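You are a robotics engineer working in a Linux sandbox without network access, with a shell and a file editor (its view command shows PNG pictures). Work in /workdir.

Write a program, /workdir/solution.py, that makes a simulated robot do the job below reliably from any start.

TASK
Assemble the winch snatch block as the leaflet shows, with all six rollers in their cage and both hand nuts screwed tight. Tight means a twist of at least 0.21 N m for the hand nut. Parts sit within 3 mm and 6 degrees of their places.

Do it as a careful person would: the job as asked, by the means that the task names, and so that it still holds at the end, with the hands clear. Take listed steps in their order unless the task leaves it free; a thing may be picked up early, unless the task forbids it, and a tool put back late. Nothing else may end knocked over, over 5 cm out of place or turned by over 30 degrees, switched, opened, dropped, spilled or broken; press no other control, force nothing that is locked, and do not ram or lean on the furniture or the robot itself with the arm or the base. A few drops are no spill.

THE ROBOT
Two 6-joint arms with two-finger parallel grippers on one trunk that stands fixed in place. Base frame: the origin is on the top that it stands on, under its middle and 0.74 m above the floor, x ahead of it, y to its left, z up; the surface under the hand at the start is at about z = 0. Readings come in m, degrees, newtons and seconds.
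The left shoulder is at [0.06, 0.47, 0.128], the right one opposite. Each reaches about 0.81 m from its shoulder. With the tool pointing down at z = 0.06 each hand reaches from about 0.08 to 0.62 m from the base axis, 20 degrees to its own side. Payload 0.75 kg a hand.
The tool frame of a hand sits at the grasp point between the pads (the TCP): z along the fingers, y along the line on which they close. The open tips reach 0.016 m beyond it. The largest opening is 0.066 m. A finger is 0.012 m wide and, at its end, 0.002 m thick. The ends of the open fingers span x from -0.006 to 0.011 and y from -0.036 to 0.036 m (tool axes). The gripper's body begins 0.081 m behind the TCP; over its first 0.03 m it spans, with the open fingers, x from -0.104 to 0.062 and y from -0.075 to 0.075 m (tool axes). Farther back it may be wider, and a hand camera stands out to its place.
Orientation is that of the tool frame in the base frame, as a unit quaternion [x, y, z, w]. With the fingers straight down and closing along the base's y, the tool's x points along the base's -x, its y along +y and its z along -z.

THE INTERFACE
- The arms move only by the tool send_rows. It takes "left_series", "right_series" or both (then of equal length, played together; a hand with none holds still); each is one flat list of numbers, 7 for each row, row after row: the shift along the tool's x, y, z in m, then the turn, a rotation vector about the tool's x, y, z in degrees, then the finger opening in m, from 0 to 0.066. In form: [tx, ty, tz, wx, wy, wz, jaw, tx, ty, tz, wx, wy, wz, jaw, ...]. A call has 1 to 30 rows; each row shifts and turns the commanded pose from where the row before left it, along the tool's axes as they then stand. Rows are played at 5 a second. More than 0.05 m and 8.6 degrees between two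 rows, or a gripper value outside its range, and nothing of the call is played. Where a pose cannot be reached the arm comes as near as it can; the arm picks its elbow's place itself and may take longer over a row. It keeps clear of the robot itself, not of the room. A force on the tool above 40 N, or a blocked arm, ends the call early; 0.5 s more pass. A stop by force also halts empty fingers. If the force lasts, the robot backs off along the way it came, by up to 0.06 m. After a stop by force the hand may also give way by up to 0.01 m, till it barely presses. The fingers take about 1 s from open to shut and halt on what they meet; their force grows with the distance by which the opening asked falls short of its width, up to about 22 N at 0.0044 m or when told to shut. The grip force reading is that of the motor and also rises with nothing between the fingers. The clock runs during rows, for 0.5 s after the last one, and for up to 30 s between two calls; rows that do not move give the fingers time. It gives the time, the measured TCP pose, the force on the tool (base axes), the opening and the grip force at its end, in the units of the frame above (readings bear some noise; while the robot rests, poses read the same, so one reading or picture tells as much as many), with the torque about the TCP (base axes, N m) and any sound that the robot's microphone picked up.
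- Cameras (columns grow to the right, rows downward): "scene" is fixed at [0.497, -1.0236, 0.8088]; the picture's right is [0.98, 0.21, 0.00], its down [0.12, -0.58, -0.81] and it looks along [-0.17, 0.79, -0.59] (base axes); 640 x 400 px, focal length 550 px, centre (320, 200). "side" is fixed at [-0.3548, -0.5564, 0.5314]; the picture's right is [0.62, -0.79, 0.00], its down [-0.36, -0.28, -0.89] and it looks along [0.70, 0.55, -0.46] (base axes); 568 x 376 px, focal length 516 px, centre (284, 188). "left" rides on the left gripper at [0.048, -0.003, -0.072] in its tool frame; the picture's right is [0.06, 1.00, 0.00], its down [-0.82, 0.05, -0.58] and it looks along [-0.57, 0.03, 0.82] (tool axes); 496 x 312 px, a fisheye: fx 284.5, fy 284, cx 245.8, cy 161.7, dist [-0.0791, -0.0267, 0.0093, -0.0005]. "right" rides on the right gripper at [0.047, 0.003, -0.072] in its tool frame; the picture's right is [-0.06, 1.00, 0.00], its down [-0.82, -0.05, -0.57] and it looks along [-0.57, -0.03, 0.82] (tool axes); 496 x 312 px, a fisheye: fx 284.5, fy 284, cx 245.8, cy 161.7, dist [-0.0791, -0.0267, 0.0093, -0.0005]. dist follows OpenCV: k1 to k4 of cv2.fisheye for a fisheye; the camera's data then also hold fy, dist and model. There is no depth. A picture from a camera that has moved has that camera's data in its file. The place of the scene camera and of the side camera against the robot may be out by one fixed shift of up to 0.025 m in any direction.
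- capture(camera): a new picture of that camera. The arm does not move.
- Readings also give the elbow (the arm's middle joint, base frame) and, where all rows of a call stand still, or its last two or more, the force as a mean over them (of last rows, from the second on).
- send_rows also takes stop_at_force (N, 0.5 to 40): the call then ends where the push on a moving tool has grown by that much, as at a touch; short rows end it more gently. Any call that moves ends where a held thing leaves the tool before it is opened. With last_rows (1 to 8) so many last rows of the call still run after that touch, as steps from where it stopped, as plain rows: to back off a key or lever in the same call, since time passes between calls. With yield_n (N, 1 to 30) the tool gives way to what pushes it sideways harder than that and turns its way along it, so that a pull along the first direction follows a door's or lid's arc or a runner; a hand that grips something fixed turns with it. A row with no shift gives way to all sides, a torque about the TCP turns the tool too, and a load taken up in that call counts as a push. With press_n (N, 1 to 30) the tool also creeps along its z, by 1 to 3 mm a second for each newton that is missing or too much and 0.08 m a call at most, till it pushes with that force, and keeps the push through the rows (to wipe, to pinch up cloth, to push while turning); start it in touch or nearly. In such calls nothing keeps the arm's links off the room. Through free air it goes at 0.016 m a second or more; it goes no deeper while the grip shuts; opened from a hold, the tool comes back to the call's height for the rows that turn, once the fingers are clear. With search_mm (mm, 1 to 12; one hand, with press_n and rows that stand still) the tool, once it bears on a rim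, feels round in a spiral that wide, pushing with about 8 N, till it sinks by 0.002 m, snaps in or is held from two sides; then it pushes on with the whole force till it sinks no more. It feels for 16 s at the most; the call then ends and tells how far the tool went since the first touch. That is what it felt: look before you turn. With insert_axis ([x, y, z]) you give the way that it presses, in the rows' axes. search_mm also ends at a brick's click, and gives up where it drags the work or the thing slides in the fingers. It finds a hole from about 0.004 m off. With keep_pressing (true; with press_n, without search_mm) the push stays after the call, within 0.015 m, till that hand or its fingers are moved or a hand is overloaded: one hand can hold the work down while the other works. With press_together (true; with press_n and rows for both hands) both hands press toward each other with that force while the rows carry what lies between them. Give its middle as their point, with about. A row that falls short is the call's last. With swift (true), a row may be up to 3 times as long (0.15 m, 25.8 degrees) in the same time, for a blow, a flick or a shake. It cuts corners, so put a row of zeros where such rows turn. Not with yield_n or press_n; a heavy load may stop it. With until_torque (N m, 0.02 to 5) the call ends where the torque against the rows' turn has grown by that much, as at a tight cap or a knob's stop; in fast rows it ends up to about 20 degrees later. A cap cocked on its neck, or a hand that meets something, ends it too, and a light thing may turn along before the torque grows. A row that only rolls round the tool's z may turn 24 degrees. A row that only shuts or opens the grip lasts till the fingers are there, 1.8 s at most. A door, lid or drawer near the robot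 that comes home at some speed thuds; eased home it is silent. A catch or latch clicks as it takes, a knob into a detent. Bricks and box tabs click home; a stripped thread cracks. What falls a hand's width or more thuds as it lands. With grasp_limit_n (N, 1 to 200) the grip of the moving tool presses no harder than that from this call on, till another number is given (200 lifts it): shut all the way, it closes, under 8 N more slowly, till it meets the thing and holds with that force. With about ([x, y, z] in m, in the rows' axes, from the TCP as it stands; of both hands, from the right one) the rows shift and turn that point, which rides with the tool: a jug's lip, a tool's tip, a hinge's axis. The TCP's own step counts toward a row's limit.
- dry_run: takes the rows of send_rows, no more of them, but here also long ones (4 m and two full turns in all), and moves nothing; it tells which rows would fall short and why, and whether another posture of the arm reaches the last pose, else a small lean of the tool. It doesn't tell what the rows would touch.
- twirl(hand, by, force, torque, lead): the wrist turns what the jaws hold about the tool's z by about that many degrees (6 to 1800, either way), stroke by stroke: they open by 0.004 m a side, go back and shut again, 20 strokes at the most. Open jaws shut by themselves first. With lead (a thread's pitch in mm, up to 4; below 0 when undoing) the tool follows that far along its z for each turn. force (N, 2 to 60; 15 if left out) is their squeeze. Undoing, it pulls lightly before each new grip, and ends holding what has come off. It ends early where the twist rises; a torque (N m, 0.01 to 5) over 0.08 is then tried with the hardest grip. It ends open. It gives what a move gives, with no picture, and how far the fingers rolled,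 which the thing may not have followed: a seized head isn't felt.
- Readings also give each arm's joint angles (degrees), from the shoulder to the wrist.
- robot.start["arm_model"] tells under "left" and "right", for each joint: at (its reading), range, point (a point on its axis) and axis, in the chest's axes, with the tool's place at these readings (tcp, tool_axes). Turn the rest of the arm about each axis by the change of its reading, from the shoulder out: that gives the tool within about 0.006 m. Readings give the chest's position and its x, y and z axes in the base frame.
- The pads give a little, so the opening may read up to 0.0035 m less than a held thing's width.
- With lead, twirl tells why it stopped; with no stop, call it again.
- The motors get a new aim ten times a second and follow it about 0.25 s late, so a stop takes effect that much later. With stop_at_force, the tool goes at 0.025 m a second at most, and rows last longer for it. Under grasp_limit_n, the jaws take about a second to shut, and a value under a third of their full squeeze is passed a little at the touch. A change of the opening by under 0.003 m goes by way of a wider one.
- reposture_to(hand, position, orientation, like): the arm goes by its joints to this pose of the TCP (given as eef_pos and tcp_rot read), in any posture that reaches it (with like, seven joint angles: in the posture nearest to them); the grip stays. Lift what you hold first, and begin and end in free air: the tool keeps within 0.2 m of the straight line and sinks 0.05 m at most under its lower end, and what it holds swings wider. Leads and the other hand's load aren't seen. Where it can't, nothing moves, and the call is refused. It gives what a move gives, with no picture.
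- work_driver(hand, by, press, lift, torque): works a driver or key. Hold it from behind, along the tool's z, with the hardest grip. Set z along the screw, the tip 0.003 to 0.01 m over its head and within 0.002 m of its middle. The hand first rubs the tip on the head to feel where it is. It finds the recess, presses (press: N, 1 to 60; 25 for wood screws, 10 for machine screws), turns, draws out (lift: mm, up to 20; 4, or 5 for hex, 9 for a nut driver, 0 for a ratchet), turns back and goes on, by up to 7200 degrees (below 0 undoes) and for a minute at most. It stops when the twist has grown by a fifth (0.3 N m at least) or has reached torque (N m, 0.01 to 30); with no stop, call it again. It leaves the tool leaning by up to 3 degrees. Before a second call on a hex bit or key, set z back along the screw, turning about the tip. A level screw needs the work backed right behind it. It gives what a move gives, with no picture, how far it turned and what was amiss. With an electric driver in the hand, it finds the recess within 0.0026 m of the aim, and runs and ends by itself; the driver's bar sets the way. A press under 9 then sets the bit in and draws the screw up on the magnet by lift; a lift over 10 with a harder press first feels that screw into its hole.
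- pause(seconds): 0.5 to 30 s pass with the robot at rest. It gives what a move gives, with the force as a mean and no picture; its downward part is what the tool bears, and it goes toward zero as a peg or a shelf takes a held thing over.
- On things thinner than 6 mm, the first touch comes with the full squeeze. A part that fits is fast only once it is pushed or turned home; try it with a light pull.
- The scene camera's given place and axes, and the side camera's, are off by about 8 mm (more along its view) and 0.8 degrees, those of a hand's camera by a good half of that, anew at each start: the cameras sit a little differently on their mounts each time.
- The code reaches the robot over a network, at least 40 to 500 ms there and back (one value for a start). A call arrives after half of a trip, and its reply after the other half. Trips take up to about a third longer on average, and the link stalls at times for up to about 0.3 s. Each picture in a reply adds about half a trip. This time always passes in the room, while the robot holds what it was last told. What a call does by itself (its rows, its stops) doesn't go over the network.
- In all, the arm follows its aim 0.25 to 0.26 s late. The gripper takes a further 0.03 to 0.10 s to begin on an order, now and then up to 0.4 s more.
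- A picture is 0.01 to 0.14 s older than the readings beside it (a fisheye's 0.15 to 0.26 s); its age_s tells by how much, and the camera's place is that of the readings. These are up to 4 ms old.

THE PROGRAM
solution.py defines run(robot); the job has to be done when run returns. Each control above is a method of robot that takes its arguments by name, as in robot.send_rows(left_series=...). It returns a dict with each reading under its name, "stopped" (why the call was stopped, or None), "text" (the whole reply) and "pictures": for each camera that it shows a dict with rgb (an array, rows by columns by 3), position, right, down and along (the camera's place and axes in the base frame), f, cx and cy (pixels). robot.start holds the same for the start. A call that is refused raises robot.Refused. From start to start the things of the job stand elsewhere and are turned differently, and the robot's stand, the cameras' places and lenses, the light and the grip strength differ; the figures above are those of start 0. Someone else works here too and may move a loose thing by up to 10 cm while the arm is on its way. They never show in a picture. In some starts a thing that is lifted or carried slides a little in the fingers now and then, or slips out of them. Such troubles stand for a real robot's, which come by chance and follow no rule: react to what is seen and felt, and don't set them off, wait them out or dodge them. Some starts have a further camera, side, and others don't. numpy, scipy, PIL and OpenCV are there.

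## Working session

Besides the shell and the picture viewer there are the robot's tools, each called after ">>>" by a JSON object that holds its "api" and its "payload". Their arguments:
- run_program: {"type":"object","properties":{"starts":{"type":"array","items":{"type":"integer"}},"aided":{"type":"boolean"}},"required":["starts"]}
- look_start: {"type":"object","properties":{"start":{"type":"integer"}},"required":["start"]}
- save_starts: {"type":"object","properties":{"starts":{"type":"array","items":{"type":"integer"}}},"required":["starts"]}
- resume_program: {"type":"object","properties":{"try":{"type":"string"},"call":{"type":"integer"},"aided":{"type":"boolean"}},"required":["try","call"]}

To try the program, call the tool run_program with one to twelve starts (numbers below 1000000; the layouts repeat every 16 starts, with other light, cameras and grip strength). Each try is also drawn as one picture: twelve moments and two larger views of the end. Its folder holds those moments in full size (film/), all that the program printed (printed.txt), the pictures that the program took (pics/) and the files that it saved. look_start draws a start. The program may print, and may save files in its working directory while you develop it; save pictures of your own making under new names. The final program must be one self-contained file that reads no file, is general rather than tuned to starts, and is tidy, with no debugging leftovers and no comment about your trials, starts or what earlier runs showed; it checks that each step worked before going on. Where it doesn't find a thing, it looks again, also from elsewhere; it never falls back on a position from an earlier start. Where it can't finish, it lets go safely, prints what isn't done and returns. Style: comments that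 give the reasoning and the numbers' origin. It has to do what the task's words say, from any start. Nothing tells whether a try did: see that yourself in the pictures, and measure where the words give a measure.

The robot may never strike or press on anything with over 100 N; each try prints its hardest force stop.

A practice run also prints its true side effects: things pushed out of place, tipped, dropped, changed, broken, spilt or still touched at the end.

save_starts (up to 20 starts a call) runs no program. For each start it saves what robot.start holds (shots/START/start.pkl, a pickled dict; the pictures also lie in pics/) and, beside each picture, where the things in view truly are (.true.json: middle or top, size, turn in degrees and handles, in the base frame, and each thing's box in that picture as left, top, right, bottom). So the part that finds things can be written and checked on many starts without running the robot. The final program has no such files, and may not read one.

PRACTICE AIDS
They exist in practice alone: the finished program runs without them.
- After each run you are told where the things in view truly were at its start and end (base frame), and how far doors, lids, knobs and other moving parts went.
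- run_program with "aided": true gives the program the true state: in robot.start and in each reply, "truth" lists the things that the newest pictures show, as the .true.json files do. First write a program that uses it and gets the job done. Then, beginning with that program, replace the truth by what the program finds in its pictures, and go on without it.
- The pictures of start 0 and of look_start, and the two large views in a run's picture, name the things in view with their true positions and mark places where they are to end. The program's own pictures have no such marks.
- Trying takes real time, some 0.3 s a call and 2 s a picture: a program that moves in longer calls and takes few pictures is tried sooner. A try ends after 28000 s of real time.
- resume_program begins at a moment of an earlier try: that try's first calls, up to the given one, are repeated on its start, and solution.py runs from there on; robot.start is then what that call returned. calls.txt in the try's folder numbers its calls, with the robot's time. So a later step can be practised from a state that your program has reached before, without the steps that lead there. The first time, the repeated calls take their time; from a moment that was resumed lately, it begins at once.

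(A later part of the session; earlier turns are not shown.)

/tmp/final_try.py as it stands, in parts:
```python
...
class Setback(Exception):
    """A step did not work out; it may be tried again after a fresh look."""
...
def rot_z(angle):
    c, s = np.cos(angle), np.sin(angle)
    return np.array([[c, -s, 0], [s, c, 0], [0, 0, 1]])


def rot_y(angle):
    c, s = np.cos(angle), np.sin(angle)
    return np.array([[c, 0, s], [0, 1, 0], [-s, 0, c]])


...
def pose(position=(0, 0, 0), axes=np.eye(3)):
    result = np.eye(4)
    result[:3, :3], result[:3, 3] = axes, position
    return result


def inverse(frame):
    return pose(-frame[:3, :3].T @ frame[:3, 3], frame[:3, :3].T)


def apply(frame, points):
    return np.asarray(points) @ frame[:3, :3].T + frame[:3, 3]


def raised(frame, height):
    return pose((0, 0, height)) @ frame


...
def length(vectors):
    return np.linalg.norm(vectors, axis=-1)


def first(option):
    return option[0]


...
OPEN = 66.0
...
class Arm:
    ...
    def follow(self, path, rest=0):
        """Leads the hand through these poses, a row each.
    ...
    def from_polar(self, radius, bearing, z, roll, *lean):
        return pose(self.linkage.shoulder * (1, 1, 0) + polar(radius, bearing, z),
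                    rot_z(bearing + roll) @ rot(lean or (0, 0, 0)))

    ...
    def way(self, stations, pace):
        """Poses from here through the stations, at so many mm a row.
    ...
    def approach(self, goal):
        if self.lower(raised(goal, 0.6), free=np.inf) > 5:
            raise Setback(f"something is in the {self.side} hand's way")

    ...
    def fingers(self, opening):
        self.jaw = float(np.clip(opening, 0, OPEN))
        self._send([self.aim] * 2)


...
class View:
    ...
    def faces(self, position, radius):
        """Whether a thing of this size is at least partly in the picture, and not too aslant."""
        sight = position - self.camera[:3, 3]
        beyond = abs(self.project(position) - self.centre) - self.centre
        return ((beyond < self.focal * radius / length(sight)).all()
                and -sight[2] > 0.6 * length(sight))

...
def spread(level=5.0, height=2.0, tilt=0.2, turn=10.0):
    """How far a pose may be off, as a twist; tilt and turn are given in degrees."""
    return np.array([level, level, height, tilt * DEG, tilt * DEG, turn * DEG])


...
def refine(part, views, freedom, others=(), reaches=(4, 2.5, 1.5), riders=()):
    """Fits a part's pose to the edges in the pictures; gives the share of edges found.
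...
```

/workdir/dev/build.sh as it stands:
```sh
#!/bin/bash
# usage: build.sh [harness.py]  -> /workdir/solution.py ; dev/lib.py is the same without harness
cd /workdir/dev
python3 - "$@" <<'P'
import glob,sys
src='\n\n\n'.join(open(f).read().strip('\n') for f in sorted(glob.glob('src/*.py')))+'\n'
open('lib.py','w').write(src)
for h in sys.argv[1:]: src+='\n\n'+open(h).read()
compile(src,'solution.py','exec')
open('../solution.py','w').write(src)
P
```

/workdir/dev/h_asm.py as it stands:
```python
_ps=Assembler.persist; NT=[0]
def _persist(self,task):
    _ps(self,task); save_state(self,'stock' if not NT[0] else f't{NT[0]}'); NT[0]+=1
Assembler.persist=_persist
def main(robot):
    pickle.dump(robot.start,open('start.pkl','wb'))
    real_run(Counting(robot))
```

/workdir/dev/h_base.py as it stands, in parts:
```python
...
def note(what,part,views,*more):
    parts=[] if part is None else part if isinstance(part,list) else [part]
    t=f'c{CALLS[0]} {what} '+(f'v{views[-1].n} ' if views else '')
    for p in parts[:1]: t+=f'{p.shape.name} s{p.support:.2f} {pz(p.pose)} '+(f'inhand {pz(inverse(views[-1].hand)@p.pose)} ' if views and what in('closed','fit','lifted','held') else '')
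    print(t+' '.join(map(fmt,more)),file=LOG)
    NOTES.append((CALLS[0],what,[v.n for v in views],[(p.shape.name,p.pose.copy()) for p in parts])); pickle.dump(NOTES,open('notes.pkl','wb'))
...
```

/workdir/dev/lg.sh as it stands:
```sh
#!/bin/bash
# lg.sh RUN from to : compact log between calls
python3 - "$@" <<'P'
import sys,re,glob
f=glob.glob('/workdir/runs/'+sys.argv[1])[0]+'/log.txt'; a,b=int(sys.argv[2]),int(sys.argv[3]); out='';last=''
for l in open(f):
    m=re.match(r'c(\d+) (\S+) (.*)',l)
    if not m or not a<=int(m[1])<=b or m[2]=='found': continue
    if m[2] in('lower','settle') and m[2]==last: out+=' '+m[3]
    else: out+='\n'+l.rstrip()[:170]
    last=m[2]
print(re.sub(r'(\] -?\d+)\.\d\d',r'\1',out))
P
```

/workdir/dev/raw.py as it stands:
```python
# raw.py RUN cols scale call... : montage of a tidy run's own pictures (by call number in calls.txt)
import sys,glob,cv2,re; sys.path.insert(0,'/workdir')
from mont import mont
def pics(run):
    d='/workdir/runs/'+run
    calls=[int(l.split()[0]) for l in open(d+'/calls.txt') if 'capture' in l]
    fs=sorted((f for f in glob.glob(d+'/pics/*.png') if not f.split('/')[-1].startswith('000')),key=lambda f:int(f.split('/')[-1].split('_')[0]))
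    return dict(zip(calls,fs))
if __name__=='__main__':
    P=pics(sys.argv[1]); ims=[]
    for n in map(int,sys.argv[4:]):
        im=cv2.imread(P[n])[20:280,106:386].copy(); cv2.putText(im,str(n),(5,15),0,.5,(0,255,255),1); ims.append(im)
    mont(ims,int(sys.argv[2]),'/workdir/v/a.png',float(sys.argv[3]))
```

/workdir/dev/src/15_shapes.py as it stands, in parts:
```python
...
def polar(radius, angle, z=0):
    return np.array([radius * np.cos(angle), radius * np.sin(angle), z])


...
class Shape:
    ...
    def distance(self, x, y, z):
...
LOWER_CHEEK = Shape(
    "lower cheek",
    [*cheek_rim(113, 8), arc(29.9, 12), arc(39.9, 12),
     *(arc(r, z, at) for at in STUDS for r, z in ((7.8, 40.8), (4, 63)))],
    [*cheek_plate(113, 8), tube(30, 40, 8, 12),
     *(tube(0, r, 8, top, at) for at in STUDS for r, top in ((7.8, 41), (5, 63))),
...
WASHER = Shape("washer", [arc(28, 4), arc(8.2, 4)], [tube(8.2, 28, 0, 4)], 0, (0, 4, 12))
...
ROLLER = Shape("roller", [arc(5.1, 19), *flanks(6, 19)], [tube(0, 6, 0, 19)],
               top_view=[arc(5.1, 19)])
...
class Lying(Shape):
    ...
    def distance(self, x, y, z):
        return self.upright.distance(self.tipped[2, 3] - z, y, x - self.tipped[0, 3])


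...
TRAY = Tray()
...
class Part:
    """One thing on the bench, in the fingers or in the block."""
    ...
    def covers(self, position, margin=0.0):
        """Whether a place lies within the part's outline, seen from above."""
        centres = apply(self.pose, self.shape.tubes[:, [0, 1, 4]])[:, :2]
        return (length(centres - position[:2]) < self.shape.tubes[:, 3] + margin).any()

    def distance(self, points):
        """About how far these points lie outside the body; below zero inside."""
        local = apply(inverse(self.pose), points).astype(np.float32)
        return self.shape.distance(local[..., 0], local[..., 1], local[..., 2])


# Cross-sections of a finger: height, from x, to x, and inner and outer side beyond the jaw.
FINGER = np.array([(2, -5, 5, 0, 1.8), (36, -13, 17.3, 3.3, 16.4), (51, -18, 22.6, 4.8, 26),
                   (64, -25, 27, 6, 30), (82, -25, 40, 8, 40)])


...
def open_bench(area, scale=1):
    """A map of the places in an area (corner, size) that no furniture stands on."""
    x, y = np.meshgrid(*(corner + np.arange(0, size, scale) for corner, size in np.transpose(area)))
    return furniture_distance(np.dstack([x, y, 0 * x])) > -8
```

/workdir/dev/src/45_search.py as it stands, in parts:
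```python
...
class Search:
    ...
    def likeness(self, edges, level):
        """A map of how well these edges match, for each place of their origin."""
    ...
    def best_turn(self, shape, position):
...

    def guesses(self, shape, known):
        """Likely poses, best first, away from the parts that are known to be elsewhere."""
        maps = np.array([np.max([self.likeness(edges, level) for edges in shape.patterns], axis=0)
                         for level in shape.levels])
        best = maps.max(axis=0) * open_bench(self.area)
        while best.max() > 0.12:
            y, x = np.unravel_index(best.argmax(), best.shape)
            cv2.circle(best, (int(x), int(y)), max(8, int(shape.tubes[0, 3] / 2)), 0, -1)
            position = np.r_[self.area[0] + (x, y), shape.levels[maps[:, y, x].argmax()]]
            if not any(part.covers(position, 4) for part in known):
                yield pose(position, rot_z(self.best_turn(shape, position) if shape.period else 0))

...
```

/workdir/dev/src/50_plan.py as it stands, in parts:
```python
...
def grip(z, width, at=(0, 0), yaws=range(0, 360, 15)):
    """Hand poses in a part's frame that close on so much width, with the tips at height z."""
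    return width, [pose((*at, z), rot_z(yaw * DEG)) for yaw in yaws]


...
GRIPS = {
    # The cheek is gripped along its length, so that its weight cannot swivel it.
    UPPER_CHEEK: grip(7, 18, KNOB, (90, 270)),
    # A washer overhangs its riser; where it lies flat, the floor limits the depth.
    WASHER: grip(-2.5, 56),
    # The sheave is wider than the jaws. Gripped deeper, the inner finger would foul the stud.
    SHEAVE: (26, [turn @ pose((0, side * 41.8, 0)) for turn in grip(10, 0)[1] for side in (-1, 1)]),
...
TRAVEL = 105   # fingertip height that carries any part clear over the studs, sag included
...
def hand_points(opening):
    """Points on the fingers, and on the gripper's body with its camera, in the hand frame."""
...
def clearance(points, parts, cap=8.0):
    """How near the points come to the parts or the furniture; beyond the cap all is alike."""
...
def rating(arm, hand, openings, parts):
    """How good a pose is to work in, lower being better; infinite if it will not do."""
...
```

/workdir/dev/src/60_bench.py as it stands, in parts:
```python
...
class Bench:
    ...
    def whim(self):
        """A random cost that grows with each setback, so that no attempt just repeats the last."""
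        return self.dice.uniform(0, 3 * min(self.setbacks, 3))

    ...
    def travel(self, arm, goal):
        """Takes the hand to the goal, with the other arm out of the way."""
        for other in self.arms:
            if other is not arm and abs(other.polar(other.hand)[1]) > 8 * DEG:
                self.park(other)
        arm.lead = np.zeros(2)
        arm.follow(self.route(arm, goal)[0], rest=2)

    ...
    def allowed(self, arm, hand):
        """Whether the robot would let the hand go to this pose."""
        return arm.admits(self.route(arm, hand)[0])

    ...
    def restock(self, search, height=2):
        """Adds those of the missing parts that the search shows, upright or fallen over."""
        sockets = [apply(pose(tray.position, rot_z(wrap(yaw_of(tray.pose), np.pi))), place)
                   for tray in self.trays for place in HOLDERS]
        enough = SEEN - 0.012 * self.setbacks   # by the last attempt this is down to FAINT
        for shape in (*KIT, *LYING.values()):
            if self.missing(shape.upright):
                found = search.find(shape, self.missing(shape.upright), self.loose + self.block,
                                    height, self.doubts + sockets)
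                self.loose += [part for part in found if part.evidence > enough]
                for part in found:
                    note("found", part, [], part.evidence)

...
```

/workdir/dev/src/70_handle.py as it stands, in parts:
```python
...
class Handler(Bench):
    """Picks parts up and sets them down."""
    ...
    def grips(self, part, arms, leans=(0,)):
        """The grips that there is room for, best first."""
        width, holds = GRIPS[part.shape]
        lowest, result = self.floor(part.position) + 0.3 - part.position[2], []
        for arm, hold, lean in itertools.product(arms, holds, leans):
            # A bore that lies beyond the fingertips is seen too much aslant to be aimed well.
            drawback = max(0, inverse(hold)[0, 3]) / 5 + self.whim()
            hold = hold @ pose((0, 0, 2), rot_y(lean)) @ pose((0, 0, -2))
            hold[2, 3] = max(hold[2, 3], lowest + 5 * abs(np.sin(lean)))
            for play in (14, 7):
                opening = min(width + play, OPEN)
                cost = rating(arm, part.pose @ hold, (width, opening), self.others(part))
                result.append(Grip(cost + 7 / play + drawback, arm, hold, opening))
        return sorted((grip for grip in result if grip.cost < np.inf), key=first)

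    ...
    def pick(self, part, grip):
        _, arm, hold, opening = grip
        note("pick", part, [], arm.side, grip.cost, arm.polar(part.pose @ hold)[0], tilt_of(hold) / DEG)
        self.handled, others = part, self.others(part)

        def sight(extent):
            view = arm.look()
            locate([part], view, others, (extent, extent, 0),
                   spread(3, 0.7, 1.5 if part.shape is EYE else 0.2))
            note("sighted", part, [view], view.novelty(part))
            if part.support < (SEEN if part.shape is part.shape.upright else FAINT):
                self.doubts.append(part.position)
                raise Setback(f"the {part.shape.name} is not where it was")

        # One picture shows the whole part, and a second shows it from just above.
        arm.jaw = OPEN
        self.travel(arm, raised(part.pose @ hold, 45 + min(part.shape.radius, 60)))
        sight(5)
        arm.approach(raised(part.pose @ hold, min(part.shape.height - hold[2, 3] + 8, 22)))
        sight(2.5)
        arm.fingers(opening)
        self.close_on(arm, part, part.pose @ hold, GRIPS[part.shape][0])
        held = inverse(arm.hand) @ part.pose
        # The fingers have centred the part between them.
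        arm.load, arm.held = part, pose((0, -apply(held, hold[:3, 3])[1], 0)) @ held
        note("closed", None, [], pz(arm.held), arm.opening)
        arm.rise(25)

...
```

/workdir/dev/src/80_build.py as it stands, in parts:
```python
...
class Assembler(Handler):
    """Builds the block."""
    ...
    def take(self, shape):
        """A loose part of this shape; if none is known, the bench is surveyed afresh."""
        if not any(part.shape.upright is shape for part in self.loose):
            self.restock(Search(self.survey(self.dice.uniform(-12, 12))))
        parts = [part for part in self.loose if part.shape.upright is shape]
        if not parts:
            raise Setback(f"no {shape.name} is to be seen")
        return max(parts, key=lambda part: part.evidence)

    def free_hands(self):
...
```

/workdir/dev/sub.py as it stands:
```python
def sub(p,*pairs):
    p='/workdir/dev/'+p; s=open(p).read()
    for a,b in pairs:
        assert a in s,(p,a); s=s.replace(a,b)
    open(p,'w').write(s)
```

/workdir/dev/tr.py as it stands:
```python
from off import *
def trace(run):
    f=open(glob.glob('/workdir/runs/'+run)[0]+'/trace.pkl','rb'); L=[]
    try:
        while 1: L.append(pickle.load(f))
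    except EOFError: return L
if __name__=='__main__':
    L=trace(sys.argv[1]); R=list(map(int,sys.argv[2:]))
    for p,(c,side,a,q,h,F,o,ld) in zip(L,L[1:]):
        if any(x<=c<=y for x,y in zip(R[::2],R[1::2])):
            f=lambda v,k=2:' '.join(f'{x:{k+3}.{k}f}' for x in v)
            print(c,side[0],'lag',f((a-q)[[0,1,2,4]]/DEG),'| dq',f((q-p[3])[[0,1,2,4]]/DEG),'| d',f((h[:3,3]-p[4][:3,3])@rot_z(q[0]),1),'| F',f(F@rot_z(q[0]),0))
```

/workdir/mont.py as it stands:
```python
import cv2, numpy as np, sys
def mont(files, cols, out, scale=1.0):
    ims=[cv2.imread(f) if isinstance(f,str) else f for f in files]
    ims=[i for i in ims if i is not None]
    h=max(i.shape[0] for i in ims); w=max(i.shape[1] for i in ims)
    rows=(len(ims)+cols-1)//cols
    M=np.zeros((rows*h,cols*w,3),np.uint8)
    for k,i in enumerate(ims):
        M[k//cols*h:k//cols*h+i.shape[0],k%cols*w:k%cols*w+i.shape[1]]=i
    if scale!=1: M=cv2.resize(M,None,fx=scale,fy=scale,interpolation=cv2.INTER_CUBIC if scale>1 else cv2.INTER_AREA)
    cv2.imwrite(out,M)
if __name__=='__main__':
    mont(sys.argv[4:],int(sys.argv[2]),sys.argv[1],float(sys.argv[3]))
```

```bash
cd /workdir && for r in 022_start1 022_start44 022_start38; do n=$(grep -m1 "SHORT sheave" runs/$r/log.txt | sed 's/^c\([0-9]*\).*/\1/'); dev/lg.sh $r $((n-9)) $((n+8)) | cut -c1-260; done
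```

```text
c209 held v36 sheave s0.58 [202.9 102.7 27.1][-0.2 -0.0 14.4] inhand [-1.3 40.7 -9.4][0.1 -0.6 89.8] 26 0.75 [-0.3 0.1 -0.0 -0.7 -1.6 -0.0]
c209 block v36 lower cheek s0.76 [202.7 102.5 0.0][0.0 0.0 14.7]
c210 lower [1.0 0.0 -11.0] -1 [0.2 0.0 -7.8] 1 [-0.6 -0.3 -5.5] 2 [-0.8 -0.0 -3.7] 1 [-0.8 0.0 -1.6] 4 [-0.6 0.1 -0.9] 10 [-0.7 0.1 -0.9] 13 [-0.8 0.1 -0.9] 15 [-0.8 0.1 -1.8] 17
c218 SHORT sheave 0 12.80 11
c224 block v37 lower cheek s0.60 [202.2 102.2 0.0][0.0 0.0 14.9]
c224 SEATED v37 sheave s0.56 [203.0 101.9 12.0][0.0 0.0 14.9] [0.8 -0.5 12.0][0.0 0.0 -0.0] 0 [55.6 38.6 17.5]
c224 STATE t3 cpu 47
c226 pick inner race s0.55 [626.3 -180.4 -0.4][0.0 -0.0 -0.0] right 11.02 636.67 24.00

c252 lower [-0.2 0.5 -11.2] 1 [1.0 -0.4 -7.7] 1 [1.0 -0.6 -4.8] 0 [0.7 -0.6 -1.2] -0 [0.7 -0.6 -0.8] 0 [-0.1 -0.2 -0.7] 1 [-0.9 -0.1 -0.7] 4 [-1.6 -0.1 -0.5] 5 [-1.6 0.0 -1.3] 5 [-2.1 0.0 -1.0] 11
c261 SHORT sheave 0 12.02 11
c267 block v42 lower cheek s0.69 [384.7 124.1 -0.1][-0.0 0.0 -110.1]
c267 SEATED v42 sheave s0.38 [385.7 123.6 11.9][-0.0 0.0 -110.1] [0.2 1.1 12.0][-0.0 -0.0 -0.0] 0 [38.0 48.9 20.3]

c174 lower [-0.3 -0.1 1.2] 1
c175 held v34 sheave s0.75 [205.5 23.2 25.9][0.5 -0.2 6.5] inhand [-0.1 41.5 -9.2][0.3 -0.3 89.9] 25 0.77 [-0.3 -0.2 0.2 -0.3 0.3 -0.0]
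c175 block v34 lower cheek s0.85 [205.4 23.6 0.0][-0.0 0.0 6.8]
c176 lower [-0.2 -0.1 -11.0] 1 [0.3 0.0 -7.4] 0 [-1.0 -0.1 -4.6] 1 [-1.0 -0.1 -2.2] 1 [-0.7 -0.1 -1.1] 10 [-0.7 -0.1 -1.1] 11 [-0.7 -0.2 -1.1] 13 [-0.8 -0.2 -2.1] 16
c183 SHORT sheave 0 13.11 11
c189 block v35 lower cheek s0.69 [204.8 23.8 0.0][-0.0 0.0 6.9]
c189 SEATED v35 sheave s0.52 [205.5 23.3 12.0][-0.0 0.0 6.8] [0.6 -0.6 12.0][-0.0 0.0 -0.0] 0 [52.0 53.5 22.4]
c189 STATE t3 cpu 43
c191 pick inner race s0.73 [318.2 -286.1 3.5][-0.0 0.0 0.0] right 3.94 316.87 0.00
```

```bash
cd /workdir && r=021_start16; n=$(grep -m1 "SHORT cage" runs/$r/log.txt | sed 's/^c\([0-9]*\).*/\1/'); dev/lg.sh $r $((n-12)) $((n+42)) | grep -v "block v" | sed 's/ \[[-0-9. ]*\]\[[-0-9. ]*\] inhand/ /; s/\[-*0.0 -*0.0 -*0.0\]//' | cut -c1-200
```

```text
c287 lower [1.3 1.6 -11.1] 3 [1.0 -0.3 -3.8] 4 [0.4 -0.5 -0.1] 4
c290 held v45 cage s0.68  [-0.6 0.2 -11.4][0.7 0.6 -60.2] 54 0.69 [-0.9 0.0 -0.2 -0.2 0.4 -0.3]
c290 guide sheave 0.49 [0.0 0.4 11.7][-0.7 0.2 0.0]
c290 guide inner race 0.35 [-0.8 -0.1 13.0][0.3 -0.6 -0.0]
c291 lower [0.2 -0.0 -21.1] 3 [0.2 0.4 -12.4] 4 [-0.6 0.5 -5.4] 3 [0.3 0.5 0.4] 4
c295 held v46 cage s0.74  [-0.6 0.2 -11.5][0.7 0.6 -60.2] 54 0.74 [0.0 0.0 -0.1 0.0 0.1 -0.1]
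c295 guide sheave 0.67 [-0.1 0.3 11.7][-0.7 0.2 -0.1]
c295 guide inner race 0.26 [-0.9 -0.1 13.0][0.3 -0.6 -0.0]
c296 lower [-1.6 -0.2 -12.3] 4 [0.1 -0.3 -8.1] 4 [0.8 0.1 -5.8] 7 [-0.4 0.1 -5.3] 9
c299 SHORT cage 0 34.32 22.82
c301 held v47 cage s0.71  [-1.2 0.2 -11.5][0.8 2.7 -60.3] 54 0.72 [-0.5 0.0 -0.1 0.0 2.1 -0.1]
c301 guide sheave 0.61 [-0.1 0.2 11.7][-0.7 0.2 -0.1]
c301 guide inner race 0.27 [-0.9 0.1 13.0][0.3 -0.6 -0.1]
c302 lower [0.5 -0.5 -13.6] -1 [1.1 -0.4 -10.1] 0 [1.2 -0.2 -7.6] 3 [0.1 -0.2 -5.7] 6 [-1.3 0.1 -5.2] 9
c306 SHORT cage 1 34.17 22.82
c308 held v48 cage s0.72  [-1.8 0.2 -11.4][0.6 4.7 -60.5] 54 0.71 [-0.6 -0.0 0.1 -0.2 2.1 -0.2]
c308 guide sheave 0.50 [-0.3 -0.3 11.7][-0.7 0.2 -0.2]
c308 guide inner race 0.25 [-1.0 0.2 13.0][0.3 -0.6 -0.2]
c309 lower [0.4 0.5 -13.5] -2 [-1.0 0.5 -12.1] 3 [-0.5 0.3 -9.0] 4 [0.0 0.0 -6.0] 4 [-0.5 0.2 -5.5] 9 [-0.8 0.3 -5.2] 15
c314 SHORT cage 2 34.25 22.82
c316 held v49 cage s0.71  [-2.7 0.2 -11.2][0.7 7.6 -60.6] 54 0.71 [-0.9 0.0 0.3 0.1 3.0 -0.1]
c316 guide sheave 0.77 [-0.4 -0.3 11.7][-0.7 0.2 -0.2]
c316 guide inner race 0.22 [-0.9 0.2 13.0][0.3 -0.6 -0.2]
c317 lower [1.3 -0.9 -13.6] -1 [1.0 -0.5 -12.2] 3 [0.1 0.2 -8.8] 4 [-0.1 0.3 -6.3] 4 [-0.9 0.6 -5.4] 11 [-1.7 0.6 -4.9] 13
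c322 SHORT cage 3 33.90 22.82
c324 held v50 cage s0.71  [-3.9 0.2 -11.1][0.9 12.3 -60.8] 54 0.71 [-1.3 0.0 0.2 0.1 4.8 -0.2]
c324 guide sheave 0.70 [-0.4 -0.3 11.7][-0.7 0.2 -0.2]
c324 guide inner race 0.26 [-0.9 0.3 13.0][0.3 -0.6 -0.2]
c325 lower [2.0 -1.1 -12.1] -1 [1.3 0.6 -10.7] 2 [0.7 -0.2 -8.0] 4 [-0.3 -0.1 -5.5] 7 [-1.1 -0.0 -5.4] 11
c329 SHORT cage 4 34.43 22.82
c331 held v51 cage s0.68  [-4.7 0.3 -10.7][0.9 15.0 -61.0] 54 0.68 [-0.9 0.1 0.6 0.0 2.9 -0.2]
c331 guide sheave 0.47 [-0.1 -0.2 11.7][-0.7 0.2 -0.2]
c331 guide inner race 0.18 [-1.0 0.3 13.0][0.3 -0.6 -0.2]
c332 lower [0.6 -0.1 -13.6] -1 [0.8 0.5 -11.6] 2 [0.3 -0.2 -8.7] 4 [-0.7 -0.3 -6.0] 4 [-1.4 -0.1 -5.0] 12 [-1.6 -0.0 -4.9] 16
c337 SHORT cage 5 33.87 22.82
c339 held v52 cage s0.66  [-5.9 0.2 -10.1][0.8 18.9 -61.4] 54 0.66 [-1.4 -0.0 0.9 -0.2 4.1 -0.4]
c339 guide sheave 0.60 [-0.1 -0.1 11.7][-0.7 0.2 -0.1]
c339 guide inner race 0.17 [-1.0 0.3 13.0][0.3 -0.6 -0.2]
c340 lower [1.6 0.0 -12.5] -1 [1.1 -0.9 -11.6] 4
```

```bash
cd /workdir
grep -A6 "c481 SETBACK" runs/021_start25/log.txt | grep -v lower | cut -c1-150; ./py dev/tr.py 021_start25 481 481 | cut -c1-200; grep "c468\|c46[0-9] pick" runs/021_start25/log.txt | cut -c1-150; python3 - <<'E'
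import glob
for d in ('49','51','53'):
    L=[l.split() for l in open(f'/workdir/runs/023_start{d}/calls.txt')]
    caps=[int(l[0]) for l in L if l[-1]=='capture']
    # look_round = 5 captures with only dry_runs and one send_rows between
    s=''.join({'capture':'C','dry_run':'d','send_rows':'s'}.get(l[-1],'?') for l in L)
    import re
    print(d,[[m.start()+i+int(L[0][0]) for i,c in enumerate(m[0]) if c=='C'] for m in re.finditer(r'(ddd+s+(d+s+)*C){4,5}',s)])
E
```

```text
c481 SETBACK the left arm stopped: stopped in row 7 (left hand): the held thing left the tool; the commanded pose is now the measured one
c508 found roller s0.49 [389.7 27.6 -0.1][-0.0 -0.0 -0.9] 0.40
c510 pick roller s0.49 [389.7 27.6 -0.1][-0.0 -0.0 -0.9] left 6.04 551.64 0.00
c513 sighted v74 roller s0.68 [390.0 27.0 -0.2][-0.0 -0.0 -1.8] 46.58
481 l lag  0.00  0.00  0.00  0.00 | dq -3.70 -10.90  7.46  3.23 | d -28.5 -37.8 67.6 | F -22   0  -5
c460 pick roller s0.46 [424.8 25.5 1.4][0.0 -0.0 0.4] left 6.92 574.93 0.00
49 [[77, 82, 87, 92, 97], [369, 374, 379, 384, 389], [806, 811, 816, 821, 826]]
51 [[77, 82, 87, 92, 97], [151, 156, 161, 166, 171], [318, 323, 328, 333, 338]]
53 [[77, 82, 87, 92, 99], [155, 160, 165, 170, 175]]
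```

```bash
cd /workdir && python3 - <<'E'
import sys; sys.path.insert(0,'dev')
from raw import *
ims=[]
for run,n in (('49',369),('49',806),('51',151),('53',155)):
    P=pics('023_start'+run); ks=sorted(P); i=ks.index(n)
    for k in (ks[i-2],ks[i+1],ks[i+2]):
        im=cv2.imread(P[k]); cv2.putText(im,f'{run}:{k}',(5,15),0,.5,(0,255,255),1); ims.append(im)
mont(ims,3,'v/a.png',.85)
E
sed -n '345,369p' runs/023_start49/calls.txt | awk '{printf "%s:%s:%s ",$1,$2,substr($4,1,3)}'
```

```text
345:473.2:sen 346:474.1:sen 347:475.5:sen 348:477.6:sen 349:477.9:dry 350:478.1:dry 351:479.9:sen 352:480.3:cap 353:481.1:dry 354:481.4:dry 355:481.6:dry 356:481.9:dry 357:482.2:dry 358:482.4:dry 359:486.1:sen 360:486.4:dry 361:489.9:sen 362:490.3:cap 363:491.6:sen 364:493.5:sen 365:493.8:dry 366:494.0:dry 367:494.2:dry 368:497.6:sen 369:498.0:cap 
```

View /workdir/v/a.png

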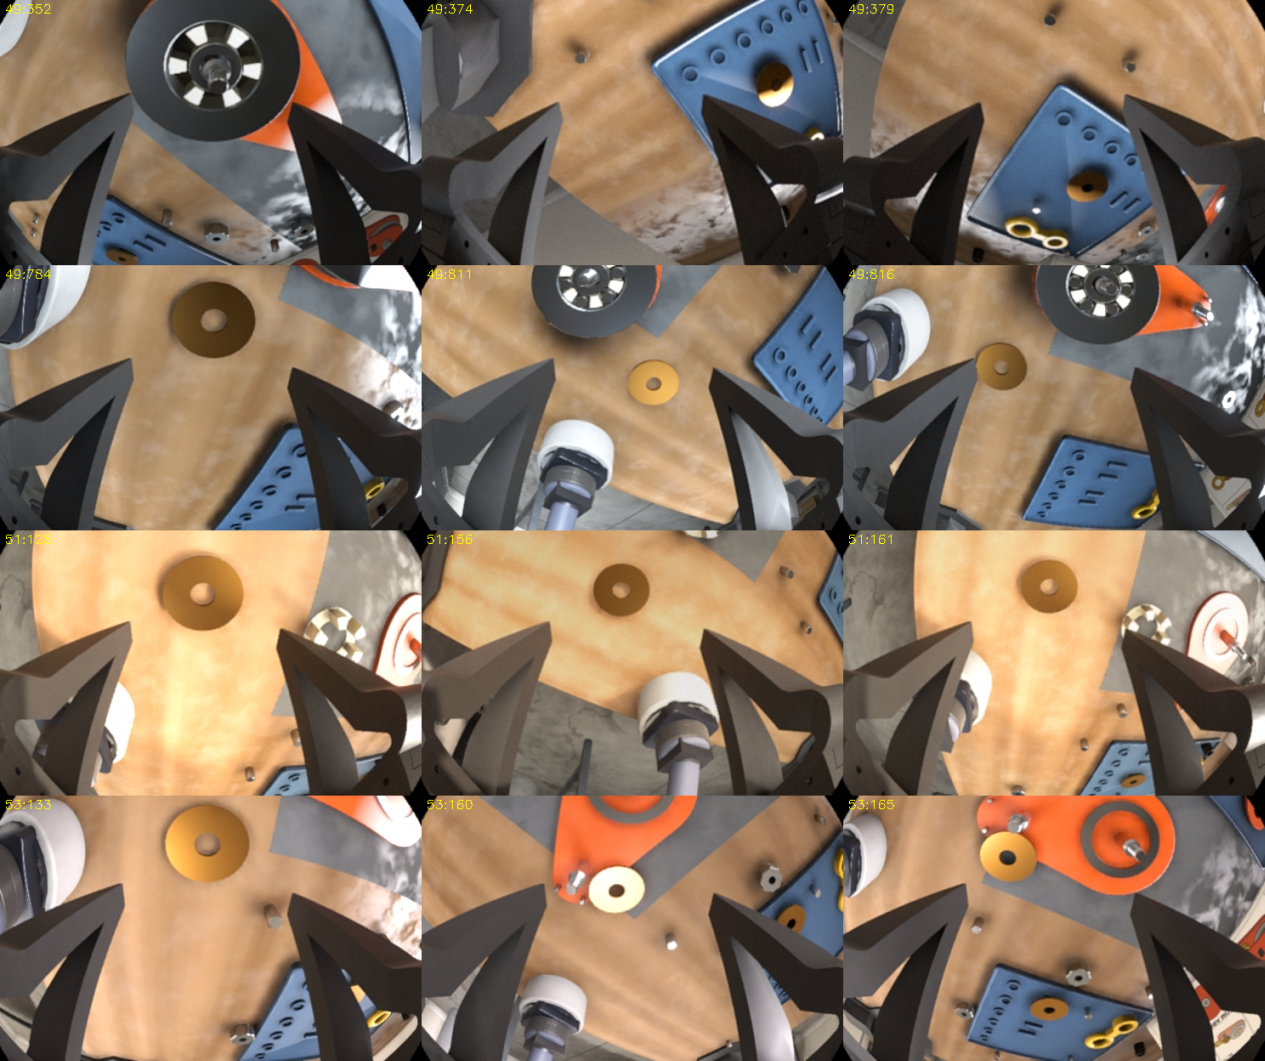

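```bash
cd /workdir && cp -r dev/src /tmp/src023 && cat > /tmp/t2.py <<'E'
from sub import sub
sub('src/15_shapes.py',
('''        return self.shape.distance(local[..., 0], local[..., 1], local[..., 2])
''','''        return self.shape.distance(local[..., 0], local[..., 1], local[..., 2])

    def merges_with(self, others):
        """Whether much of its top lies in or on other parts, so that its edges are theirs."""
        points = apply(self.pose, self.shape.top_view[self.shape.top_view[:, 2] > 3, :3])
        return np.mean(np.min([other.distance(points) for other in others], axis=0) < 1.5) > 0.3
'''))
s=open('/workdir/dev/src/45_search.py').read()
s=s[:s.index('    def guesses(')]+'''    def guesses(self, shape, levels, known=()):
        """Likely poses at these heights, best first, away from the known parts."""
        maps = np.array([np.max([self.likeness(edges, level) for edges in shape.patterns], axis=0)
                         for level in levels])
        best = maps.max(axis=0) * open_bench(self.area)
        while best.max() > 0.12:
            y, x = np.unravel_index(best.argmax(), best.shape)
            cv2.circle(best, (int(x), int(y)), max(8, int(shape.tubes[0, 3] / 2)), 0, -1)
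            position = np.r_[self.area[0] + (x, y), levels[maps[:, y, x].argmax()]]
            if not any(part.covers(position, 4) for part in known):
                turn = self.best_turn(shape, position) if shape.period else 0
                yield Part(shape, pose(position, rot_z(turn)))

    def fit(self, part, known, freedom, reaches=()):
        """Fits a guess to all the pictures that show it."""
        views = [view for view in self.views if view.faces(part.position, part.shape.radius)]
        if views:
            refine(part, views, freedom, known, (*reaches, 4, 2.5, 1.5))
            if part.shape is not part.shape.upright:
                # A lying part mirrors the bench and has a faint outline, but it glints: its
                # novelty is 40 or more, where that of a stain or a rim is about 10.
                novelty = np.median([view.novelty(part) for view in views])
                part.evidence += min((novelty - 28) / 150, 0.15)
        return part

    def perched(self, shape, tries, known):
        """Matches for a part that has fallen onto a rim or another part, and may lie aslant."""
        guesses = (p for p in self.guesses(shape, range(0, 44, 4)) if not p.merges_with(known))
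        for part in itertools.islice(guesses, tries):
            # A level guess is right along the axis of the tilt; each round fits more of the rim.
            self.fit(part, known, spread(6, 8, 12), (8, 8, 8, 6, 6, 4))
            part.evidence -= 0.06   # with so much freedom, chance matches get better too
            if not part.merges_with(known):
                yield part

    def find(self, shape, count, known=(), height=1.5, doubts=(), dropped=False):
        """Up to so many parts of this shape, the best supported first.

        Each of the doubts is a place where a match is less to be believed.
        """
        tries, found = 2 * count + (3 if shape is shape.upright else 10), []
        candidates = [self.fit(part, known, spread(3, height))
                      for part in itertools.islice(self.guesses(shape, shape.levels, known), tries)]
        candidates += self.perched(shape, tries, known) if dropped else []
        for part in candidates:
            part.evidence -= 0.07 * sum(length((place - part.position)[:2]) < 8 for place in doubts)
        for part in sorted(candidates, key=lambda part: -part.evidence):
            if not any(other.covers(part.position, 4) for other in found):
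                found.append(part)
        return found[:count]
'''
open('/workdir/dev/src/45_search.py','w').write(s)
sub('src/60_bench.py',
('''                                    height, self.doubts + sockets)''','''                                    height, self.doubts + sockets, dropped=bool(self.block))'''),
('''note("found", part, [], part.evidence)''','''note("found", part, search.views[-5:] if self.block else [], part.evidence)'''))
sub('src/50_plan.py',
('''    # A washer overhangs its riser; where it lies flat, the floor limits the depth.
    WASHER: grip(-2.5, 56),
''','''    # A washer overhangs its riser; where it lies flat, what is under it limits the depth.
    WASHER: (56, grip(-2.5, 0)[1] + grip(1, 0)[1]),
'''))
sub('src/70_handle.py',
('''            # A bore that lies beyond the fingertips is seen too much aslant to be aimed well.
            drawback = max(0, inverse(hold)[0, 3]) / 5 + self.whim()
            hold = hold @ pose((0, 0, 2), rot_y(lean)) @ pose((0, 0, -2))
            hold[2, 3] = max(hold[2, 3], lowest + 5 * abs(np.sin(lean)))
''','''            # A bore that lies beyond the fingertips is seen too much aslant to be aimed well,
            # and a deep grip holds better than a shallow one.
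            drawback = max(0, inverse(hold)[0, 3]) / 5 + 2 * (hold - holds[0])[2, 3] + self.whim()
            hold = hold @ pose((0, 0, 2), rot_y(lean)) @ pose((0, 0, -2))
            hold[2, 3] = max(hold[2, 3], lowest + 5 * abs(np.sin(lean)))
            if apply(part.pose @ hold, hand_points(width))[:, 2].min() < -0.5:
                continue   # the part lies aslant, and a finger would meet the bench
'''),
('''        arm.approach(raised(part.pose @ hold, min(part.shape.height - hold[2, 3] + 8, 22)))
''','''        above = raised(part.pose @ hold, min(part.shape.height - hold[2, 3] + 8, 22))
        if clearance(apply(above, hand_points(OPEN)), others) < 3:
            arm.fingers(opening)
        arm.approach(above)
'''))
sub('src/80_build.py',
('''        return max(parts, key=lambda part: part.evidence)
''','''
        def urgency(part):
            """A part that has fallen onto another, or right beside it, may be in the way."""
            crowding = any(other.covers(part.position, shape.radius)
                           for other in self.loose + self.block if other is not part)
            return part.evidence + crowding + self.whim() / 5

        return max(parts, key=urgency)
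'''))
E
./py /tmp/t2.py && cat > dev/h_drop.py <<'E'
# practice only: drops parts on awkward places, to exercise the recovery
_fetch=Handler.fetch; RNG=[None]; DONE=set(); P_DROP=0.4
def _fetch2(self,part,place,leans):
    arm=_fetch(self,part,place,leans)
    if RNG[0] is None: RNG[0]=np.random.default_rng(int(abs(self.robot.start['pictures']['scene']['position'][0])*1e6))
    g=RNG[0]; k=len(self.block)
    if k in DONE: return arm
    DONE.add(k)
    if g.uniform()>(P_DROP*.6 if part.shape is ROLLER else P_DROP): return arm
    for _ in range(300):
        kind=g.choice(['rim','edge','block','part','bare'],p=[.3,.25,.15,.15,.15]); r=min(part.shape.radius,40); j=g.uniform(-r,r,3)*(.7,.7,0)
        rest=[p for p in self.loose if p is not part]
        if kind=='rim': at=apply(self.trays[g.integers(2)].pose,g.choice(TRAY.edges)[:3])+j
        elif kind=='edge': at=apply(self.block[0].pose,g.choice(LOWER_CHEEK.edges[LOWER_CHEEK.edges[:,2]==8])[:3])+j
        elif kind=='block': at=apply(self.block[0].pose,(g.uniform(-45,110),g.uniform(-40,40),0))
        elif kind=='part' and rest: at=rest[g.integers(len(rest))].position+j
        else: at=np.r_[g.uniform(150,450),g.uniform(-50,250),0]
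        mid=np.r_[part.shape.edges[:,:2].mean(0),0]
        rad,bear=arm.polar(pose(at))[:2]; h=arm.from_polar(rad,bear,TRAVEL-10,arm.polar(arm.plan)[3],*arm.polar(arm.plan)[4:])
        h=pose((at-apply(h@arm.held,mid))*(1,1,0))@h
        if at[0]<470 and at[1]<440 and rating(arm,h,(OPEN,),())<np.inf and self.allowed(arm,h): break
    self.travel(arm,h); note('DROP',None,[],part.shape.name,kind,at)
    arm.jaw=min(OPEN,GRIPS[part.shape][0]+12); p=arm.polar(h); p[1]+=g.choice([-1,1])*60/p[0]
    arm.follow(arm.way([arm.from_polar(*p)],16),rest=3); arm.follow(arm.way([h],25))
    raise Setback('dropped on purpose')
Handler.fetch=_fetch2
_tasks=Assembler.tasks
Assembler.tasks=lambda self:[t for t in _tasks(self)][:-4]
_print=print
def print(*a,**k):
    if k or not str(a[0]).startswith('Trying'): _print(*[str(x)[:110] if not k else x for x in a],**k)
E
python3 dev/final.py /tmp/final_try.py && dev/build.sh h_base.py h_asm.py && (time M=a python3 dev/mock.py 016_start0 0 & M=b python3 dev/mock.py 016_start0 5; wait); cat dev/off.py | head -70
```

```text
1995 lines
The snatch block is assembled, and both hand nuts are tight.
The snatch block is assembled, and both hand nuts are tight.
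# offline helpers built on lib
import sys,pickle,glob,json,time; sys.path.insert(0,'/workdir/dev'); sys.path.insert(0,'/workdir')
import lib
from lib import *
from mont import mont
np.set_printoptions(precision=2,suppress=True,linewidth=200)
class Fake:
    def __init__(s,start): s.start=start
def mkview(arm,reply,pic):
    arm._take(reply); v=View(arm,pic); v.rgb=pic['rgb']; return v
def survey(d):
    st,log=pickle.load(open(d+'/survey.pkl','rb')); arms={s:Arm(Fake(st),s) for s in ('left','right')}
    return st,arms,[mkview(arms[s],r,p) for s,r,p in log]
NAMES={'lower cheek':(LOWER_CHEEK,39),'upper cheek':(UPPER_CHEEK,30),'thrust washer':(WASHER,0),'rope sheave':(SHEAVE,0),'inner race':(RACE,0),'roller cage':(CAGE,0),'steel roller':(ROLLER,0),'spacer bush':(BUSH,0),'anchor eye':(EYE,36),'hand nut':(NUT,0)}
def truth(s):
    seen={}
    for f in glob.glob(f'/workdir/shots/{s%16}/pics/*.true.json'):
        for t in json.load(open(f))['things']: seen[(t['name'],tuple(t['centre']))]=t
    return [Part(NAMES[t['name']][0],pose((t['centre'][0]*1000,t['centre'][1]*1000,t['foot_top_z'][0]*1000),rot_z(t['yaw']*DEG))@pose((-NAMES[t['name']][1],0,0))) for t in (seen[k] for k in sorted(seen)) if t['name'] in NAMES]
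def draw(v,parts=(),z=1,mask=False,pts=None,crop=None,col=(0,255,0)):
    im=cv2.resize(np.ascontiguousarray(v.rgb[:,:,::-1]),None,fx=z,fy=z,interpolation=cv2.INTER_CUBIC)
    if mask:
        c,_=cv2.findContours(cv2.resize(v.clear,None,fx=z,fy=z),cv2.RETR_LIST,cv2.CHAIN_APPROX_NONE); cv2.drawContours(im,c,-1,(255,0,255),1)
    P=[v.visible_outline(p,parts)[1] for p in parts]+([pts] if pts is not None else [])
    for px in P:
        for a,b in ((px+.5)*z-.5).round().astype(int):
            if 0<=a<496*z-1 and 0<=b<312*z-1: im[b:b+1+(z>2),a:a+1+(z>2)]=col
    if crop is not None:
        c=(v.project(crop[0])*z).astype(int); im=cv2.getRectSubPix(im,(crop[1],crop[1]),(float(c[0]),float(c[1])))
    return im
def show(P,T):
    for p in P:
        d=min((q for q in T if q.shape is p.shape),key=lambda q:apart(q.pose,p.pose),default=None)
        print(f'   {p.shape.name:12s}{p.support:.2f}',p.position.round(),(p.position-d.position).round(1) if d and apart(d.pose,p.pose)<12 else 'FALSE')
def crops(V,pos,parts=(),z=3,size=150,n=8):
    return ([draw(v,parts,z,True,crop=(np.array(pos,float),size)) for v in V if v.faces(np.array(pos,float),0) and sample(v.clear,v.project(np.array([[pos]],float)))[0,0]]+[np.zeros((size,size,3),np.uint8)]*n)[:n]
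def boot(d):
    st,arms,V=survey(d); A=list(arms.values())
    for a in A: fit_mount(a,[v for v in V if v.arm is a])
    calibrate_roughly(A,V); S=Search(V); P=[]
    for sh,n in ((LOWER_CHEEK,1),(UPPER_CHEEK,1),(WASHER,2)): P+=S.find(sh,n,P,6)
    calibrate_finely(A,[(V,P)]); return A,V,P
def mosaic(V,z,area=BENCH):
    area=np.array(area); T=np.zeros((*area[1,::-1],3)); W=np.zeros((*area[1,::-1],1))+1e-9
    for v in V:
        c=v.colours; v.colours=v.rgb[...,::-1].astype(np.int16)*LEVELS; w,im,ok=v.plan(area,z); v.colours=c
        T[w]+=im*ok[...,None]; W[w]+=ok[...,None]
    return (T/W).astype(np.uint8)
def dims(obs,label='',reach=2.5):
    """obs: list of (view, part, others). Fits per edge group an outward offset and a height offset."""
    sh=obs[0][1].shape; E=sh.edges; gap=length(np.diff(E[:,:3],axis=0)); 
    cut=np.r_[0,1+np.flatnonzero((gap>7.5)|(np.diff(E[:,2])!=0)|(np.diff(E[:,6])!=0)|((E[1:,3:6]*E[:-1,3:6]).sum(1)<.75)),len(E)]
    out=[]
    for a,b in zip(cut,cut[1:]):
        rows=[]
        for v,p,o in obs:
            sh.edges=E[a:b]; P,px,n=v.visible_outline(p,o); P0=v.outline(E[a:b],p.pose)[0]; sh.edges=E
            if not len(P): continue
            k=[length(P0-x).argmin() for x in P]; N=np.c_[seen_from_above(E[a:b])[1],np.zeros(b-a)][k]@p.pose[:3,:3].T
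            rows.append((np.c_[((v.project(P+.01*N)-px)*n).sum(1),((v.project(P+.01*p.pose[:3,2])-px)*n).sum(1)]*100,*v.find_edges(px,n,reach)))
        if not rows: continue
        J,m,c=map(np.concatenate,zip(*rows)); st=robust_step(J,m,c,.5,np.eye(2),np.zeros(2))
        out.append(f'[{E[a,0]:.0f},{E[a,1]:.0f},{E[a,2]:.0f}] dr{st[0]:+.2f} dz{st[1]:+.2f} s{(c*np.exp(-((m-J@st)/.9)**2)).mean():.2f}')
    print(sh.name,label,len(obs),'; '.join(out[:9]))
def loadview(d,n,arms=None,raw=False):
    r=pickle.load(open(f'{d}/view{n:03d}.pkl','rb')); pic=dict(r['pic'],rgb=cv2.imdecode(r['png'],1)[...,::-1])
    if arms is None:
        a=Arm(Fake(ST0),r['side'])
    else: a=arms[r['side']]
    if not raw: a.linkage.errors=r['errors']; a.mount=raised(r['mount'],2.1*(d.split('/')[-1]<'011'))
real	0m45.654s
user	0m22.967s
sys	0m0.260s
```

```bash
cd /workdir && dev/build.sh h_base.py h_asm.py h_drop.py && (M=a timeout 200 python3 dev/mock.py 016_start0 0; grep -E "DROP|SETB|Trace|Error|File" /tmp/mocka/log.txt | head -20)
```

```text
The snatch block is assembled, and both hand nuts are tight.
c174 DROP inner race part [380.2 -397.2 0.0]
c176 SETBACK dropped on purpose
c336 DROP roller edge [188.1 144.0 8.0]
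c338 SETBACK dropped on purpose
c448 DROP roller part [437.5 382.2 12.0]
c450 SETBACK dropped on purpose
c768 DROP bush rim [257.8 -80.5 11.0]
c770 SETBACK dropped on purpose
c978 DROP hand nut block [244.2 131.0 0.0]
c980 SETBACK dropped on purpose
```

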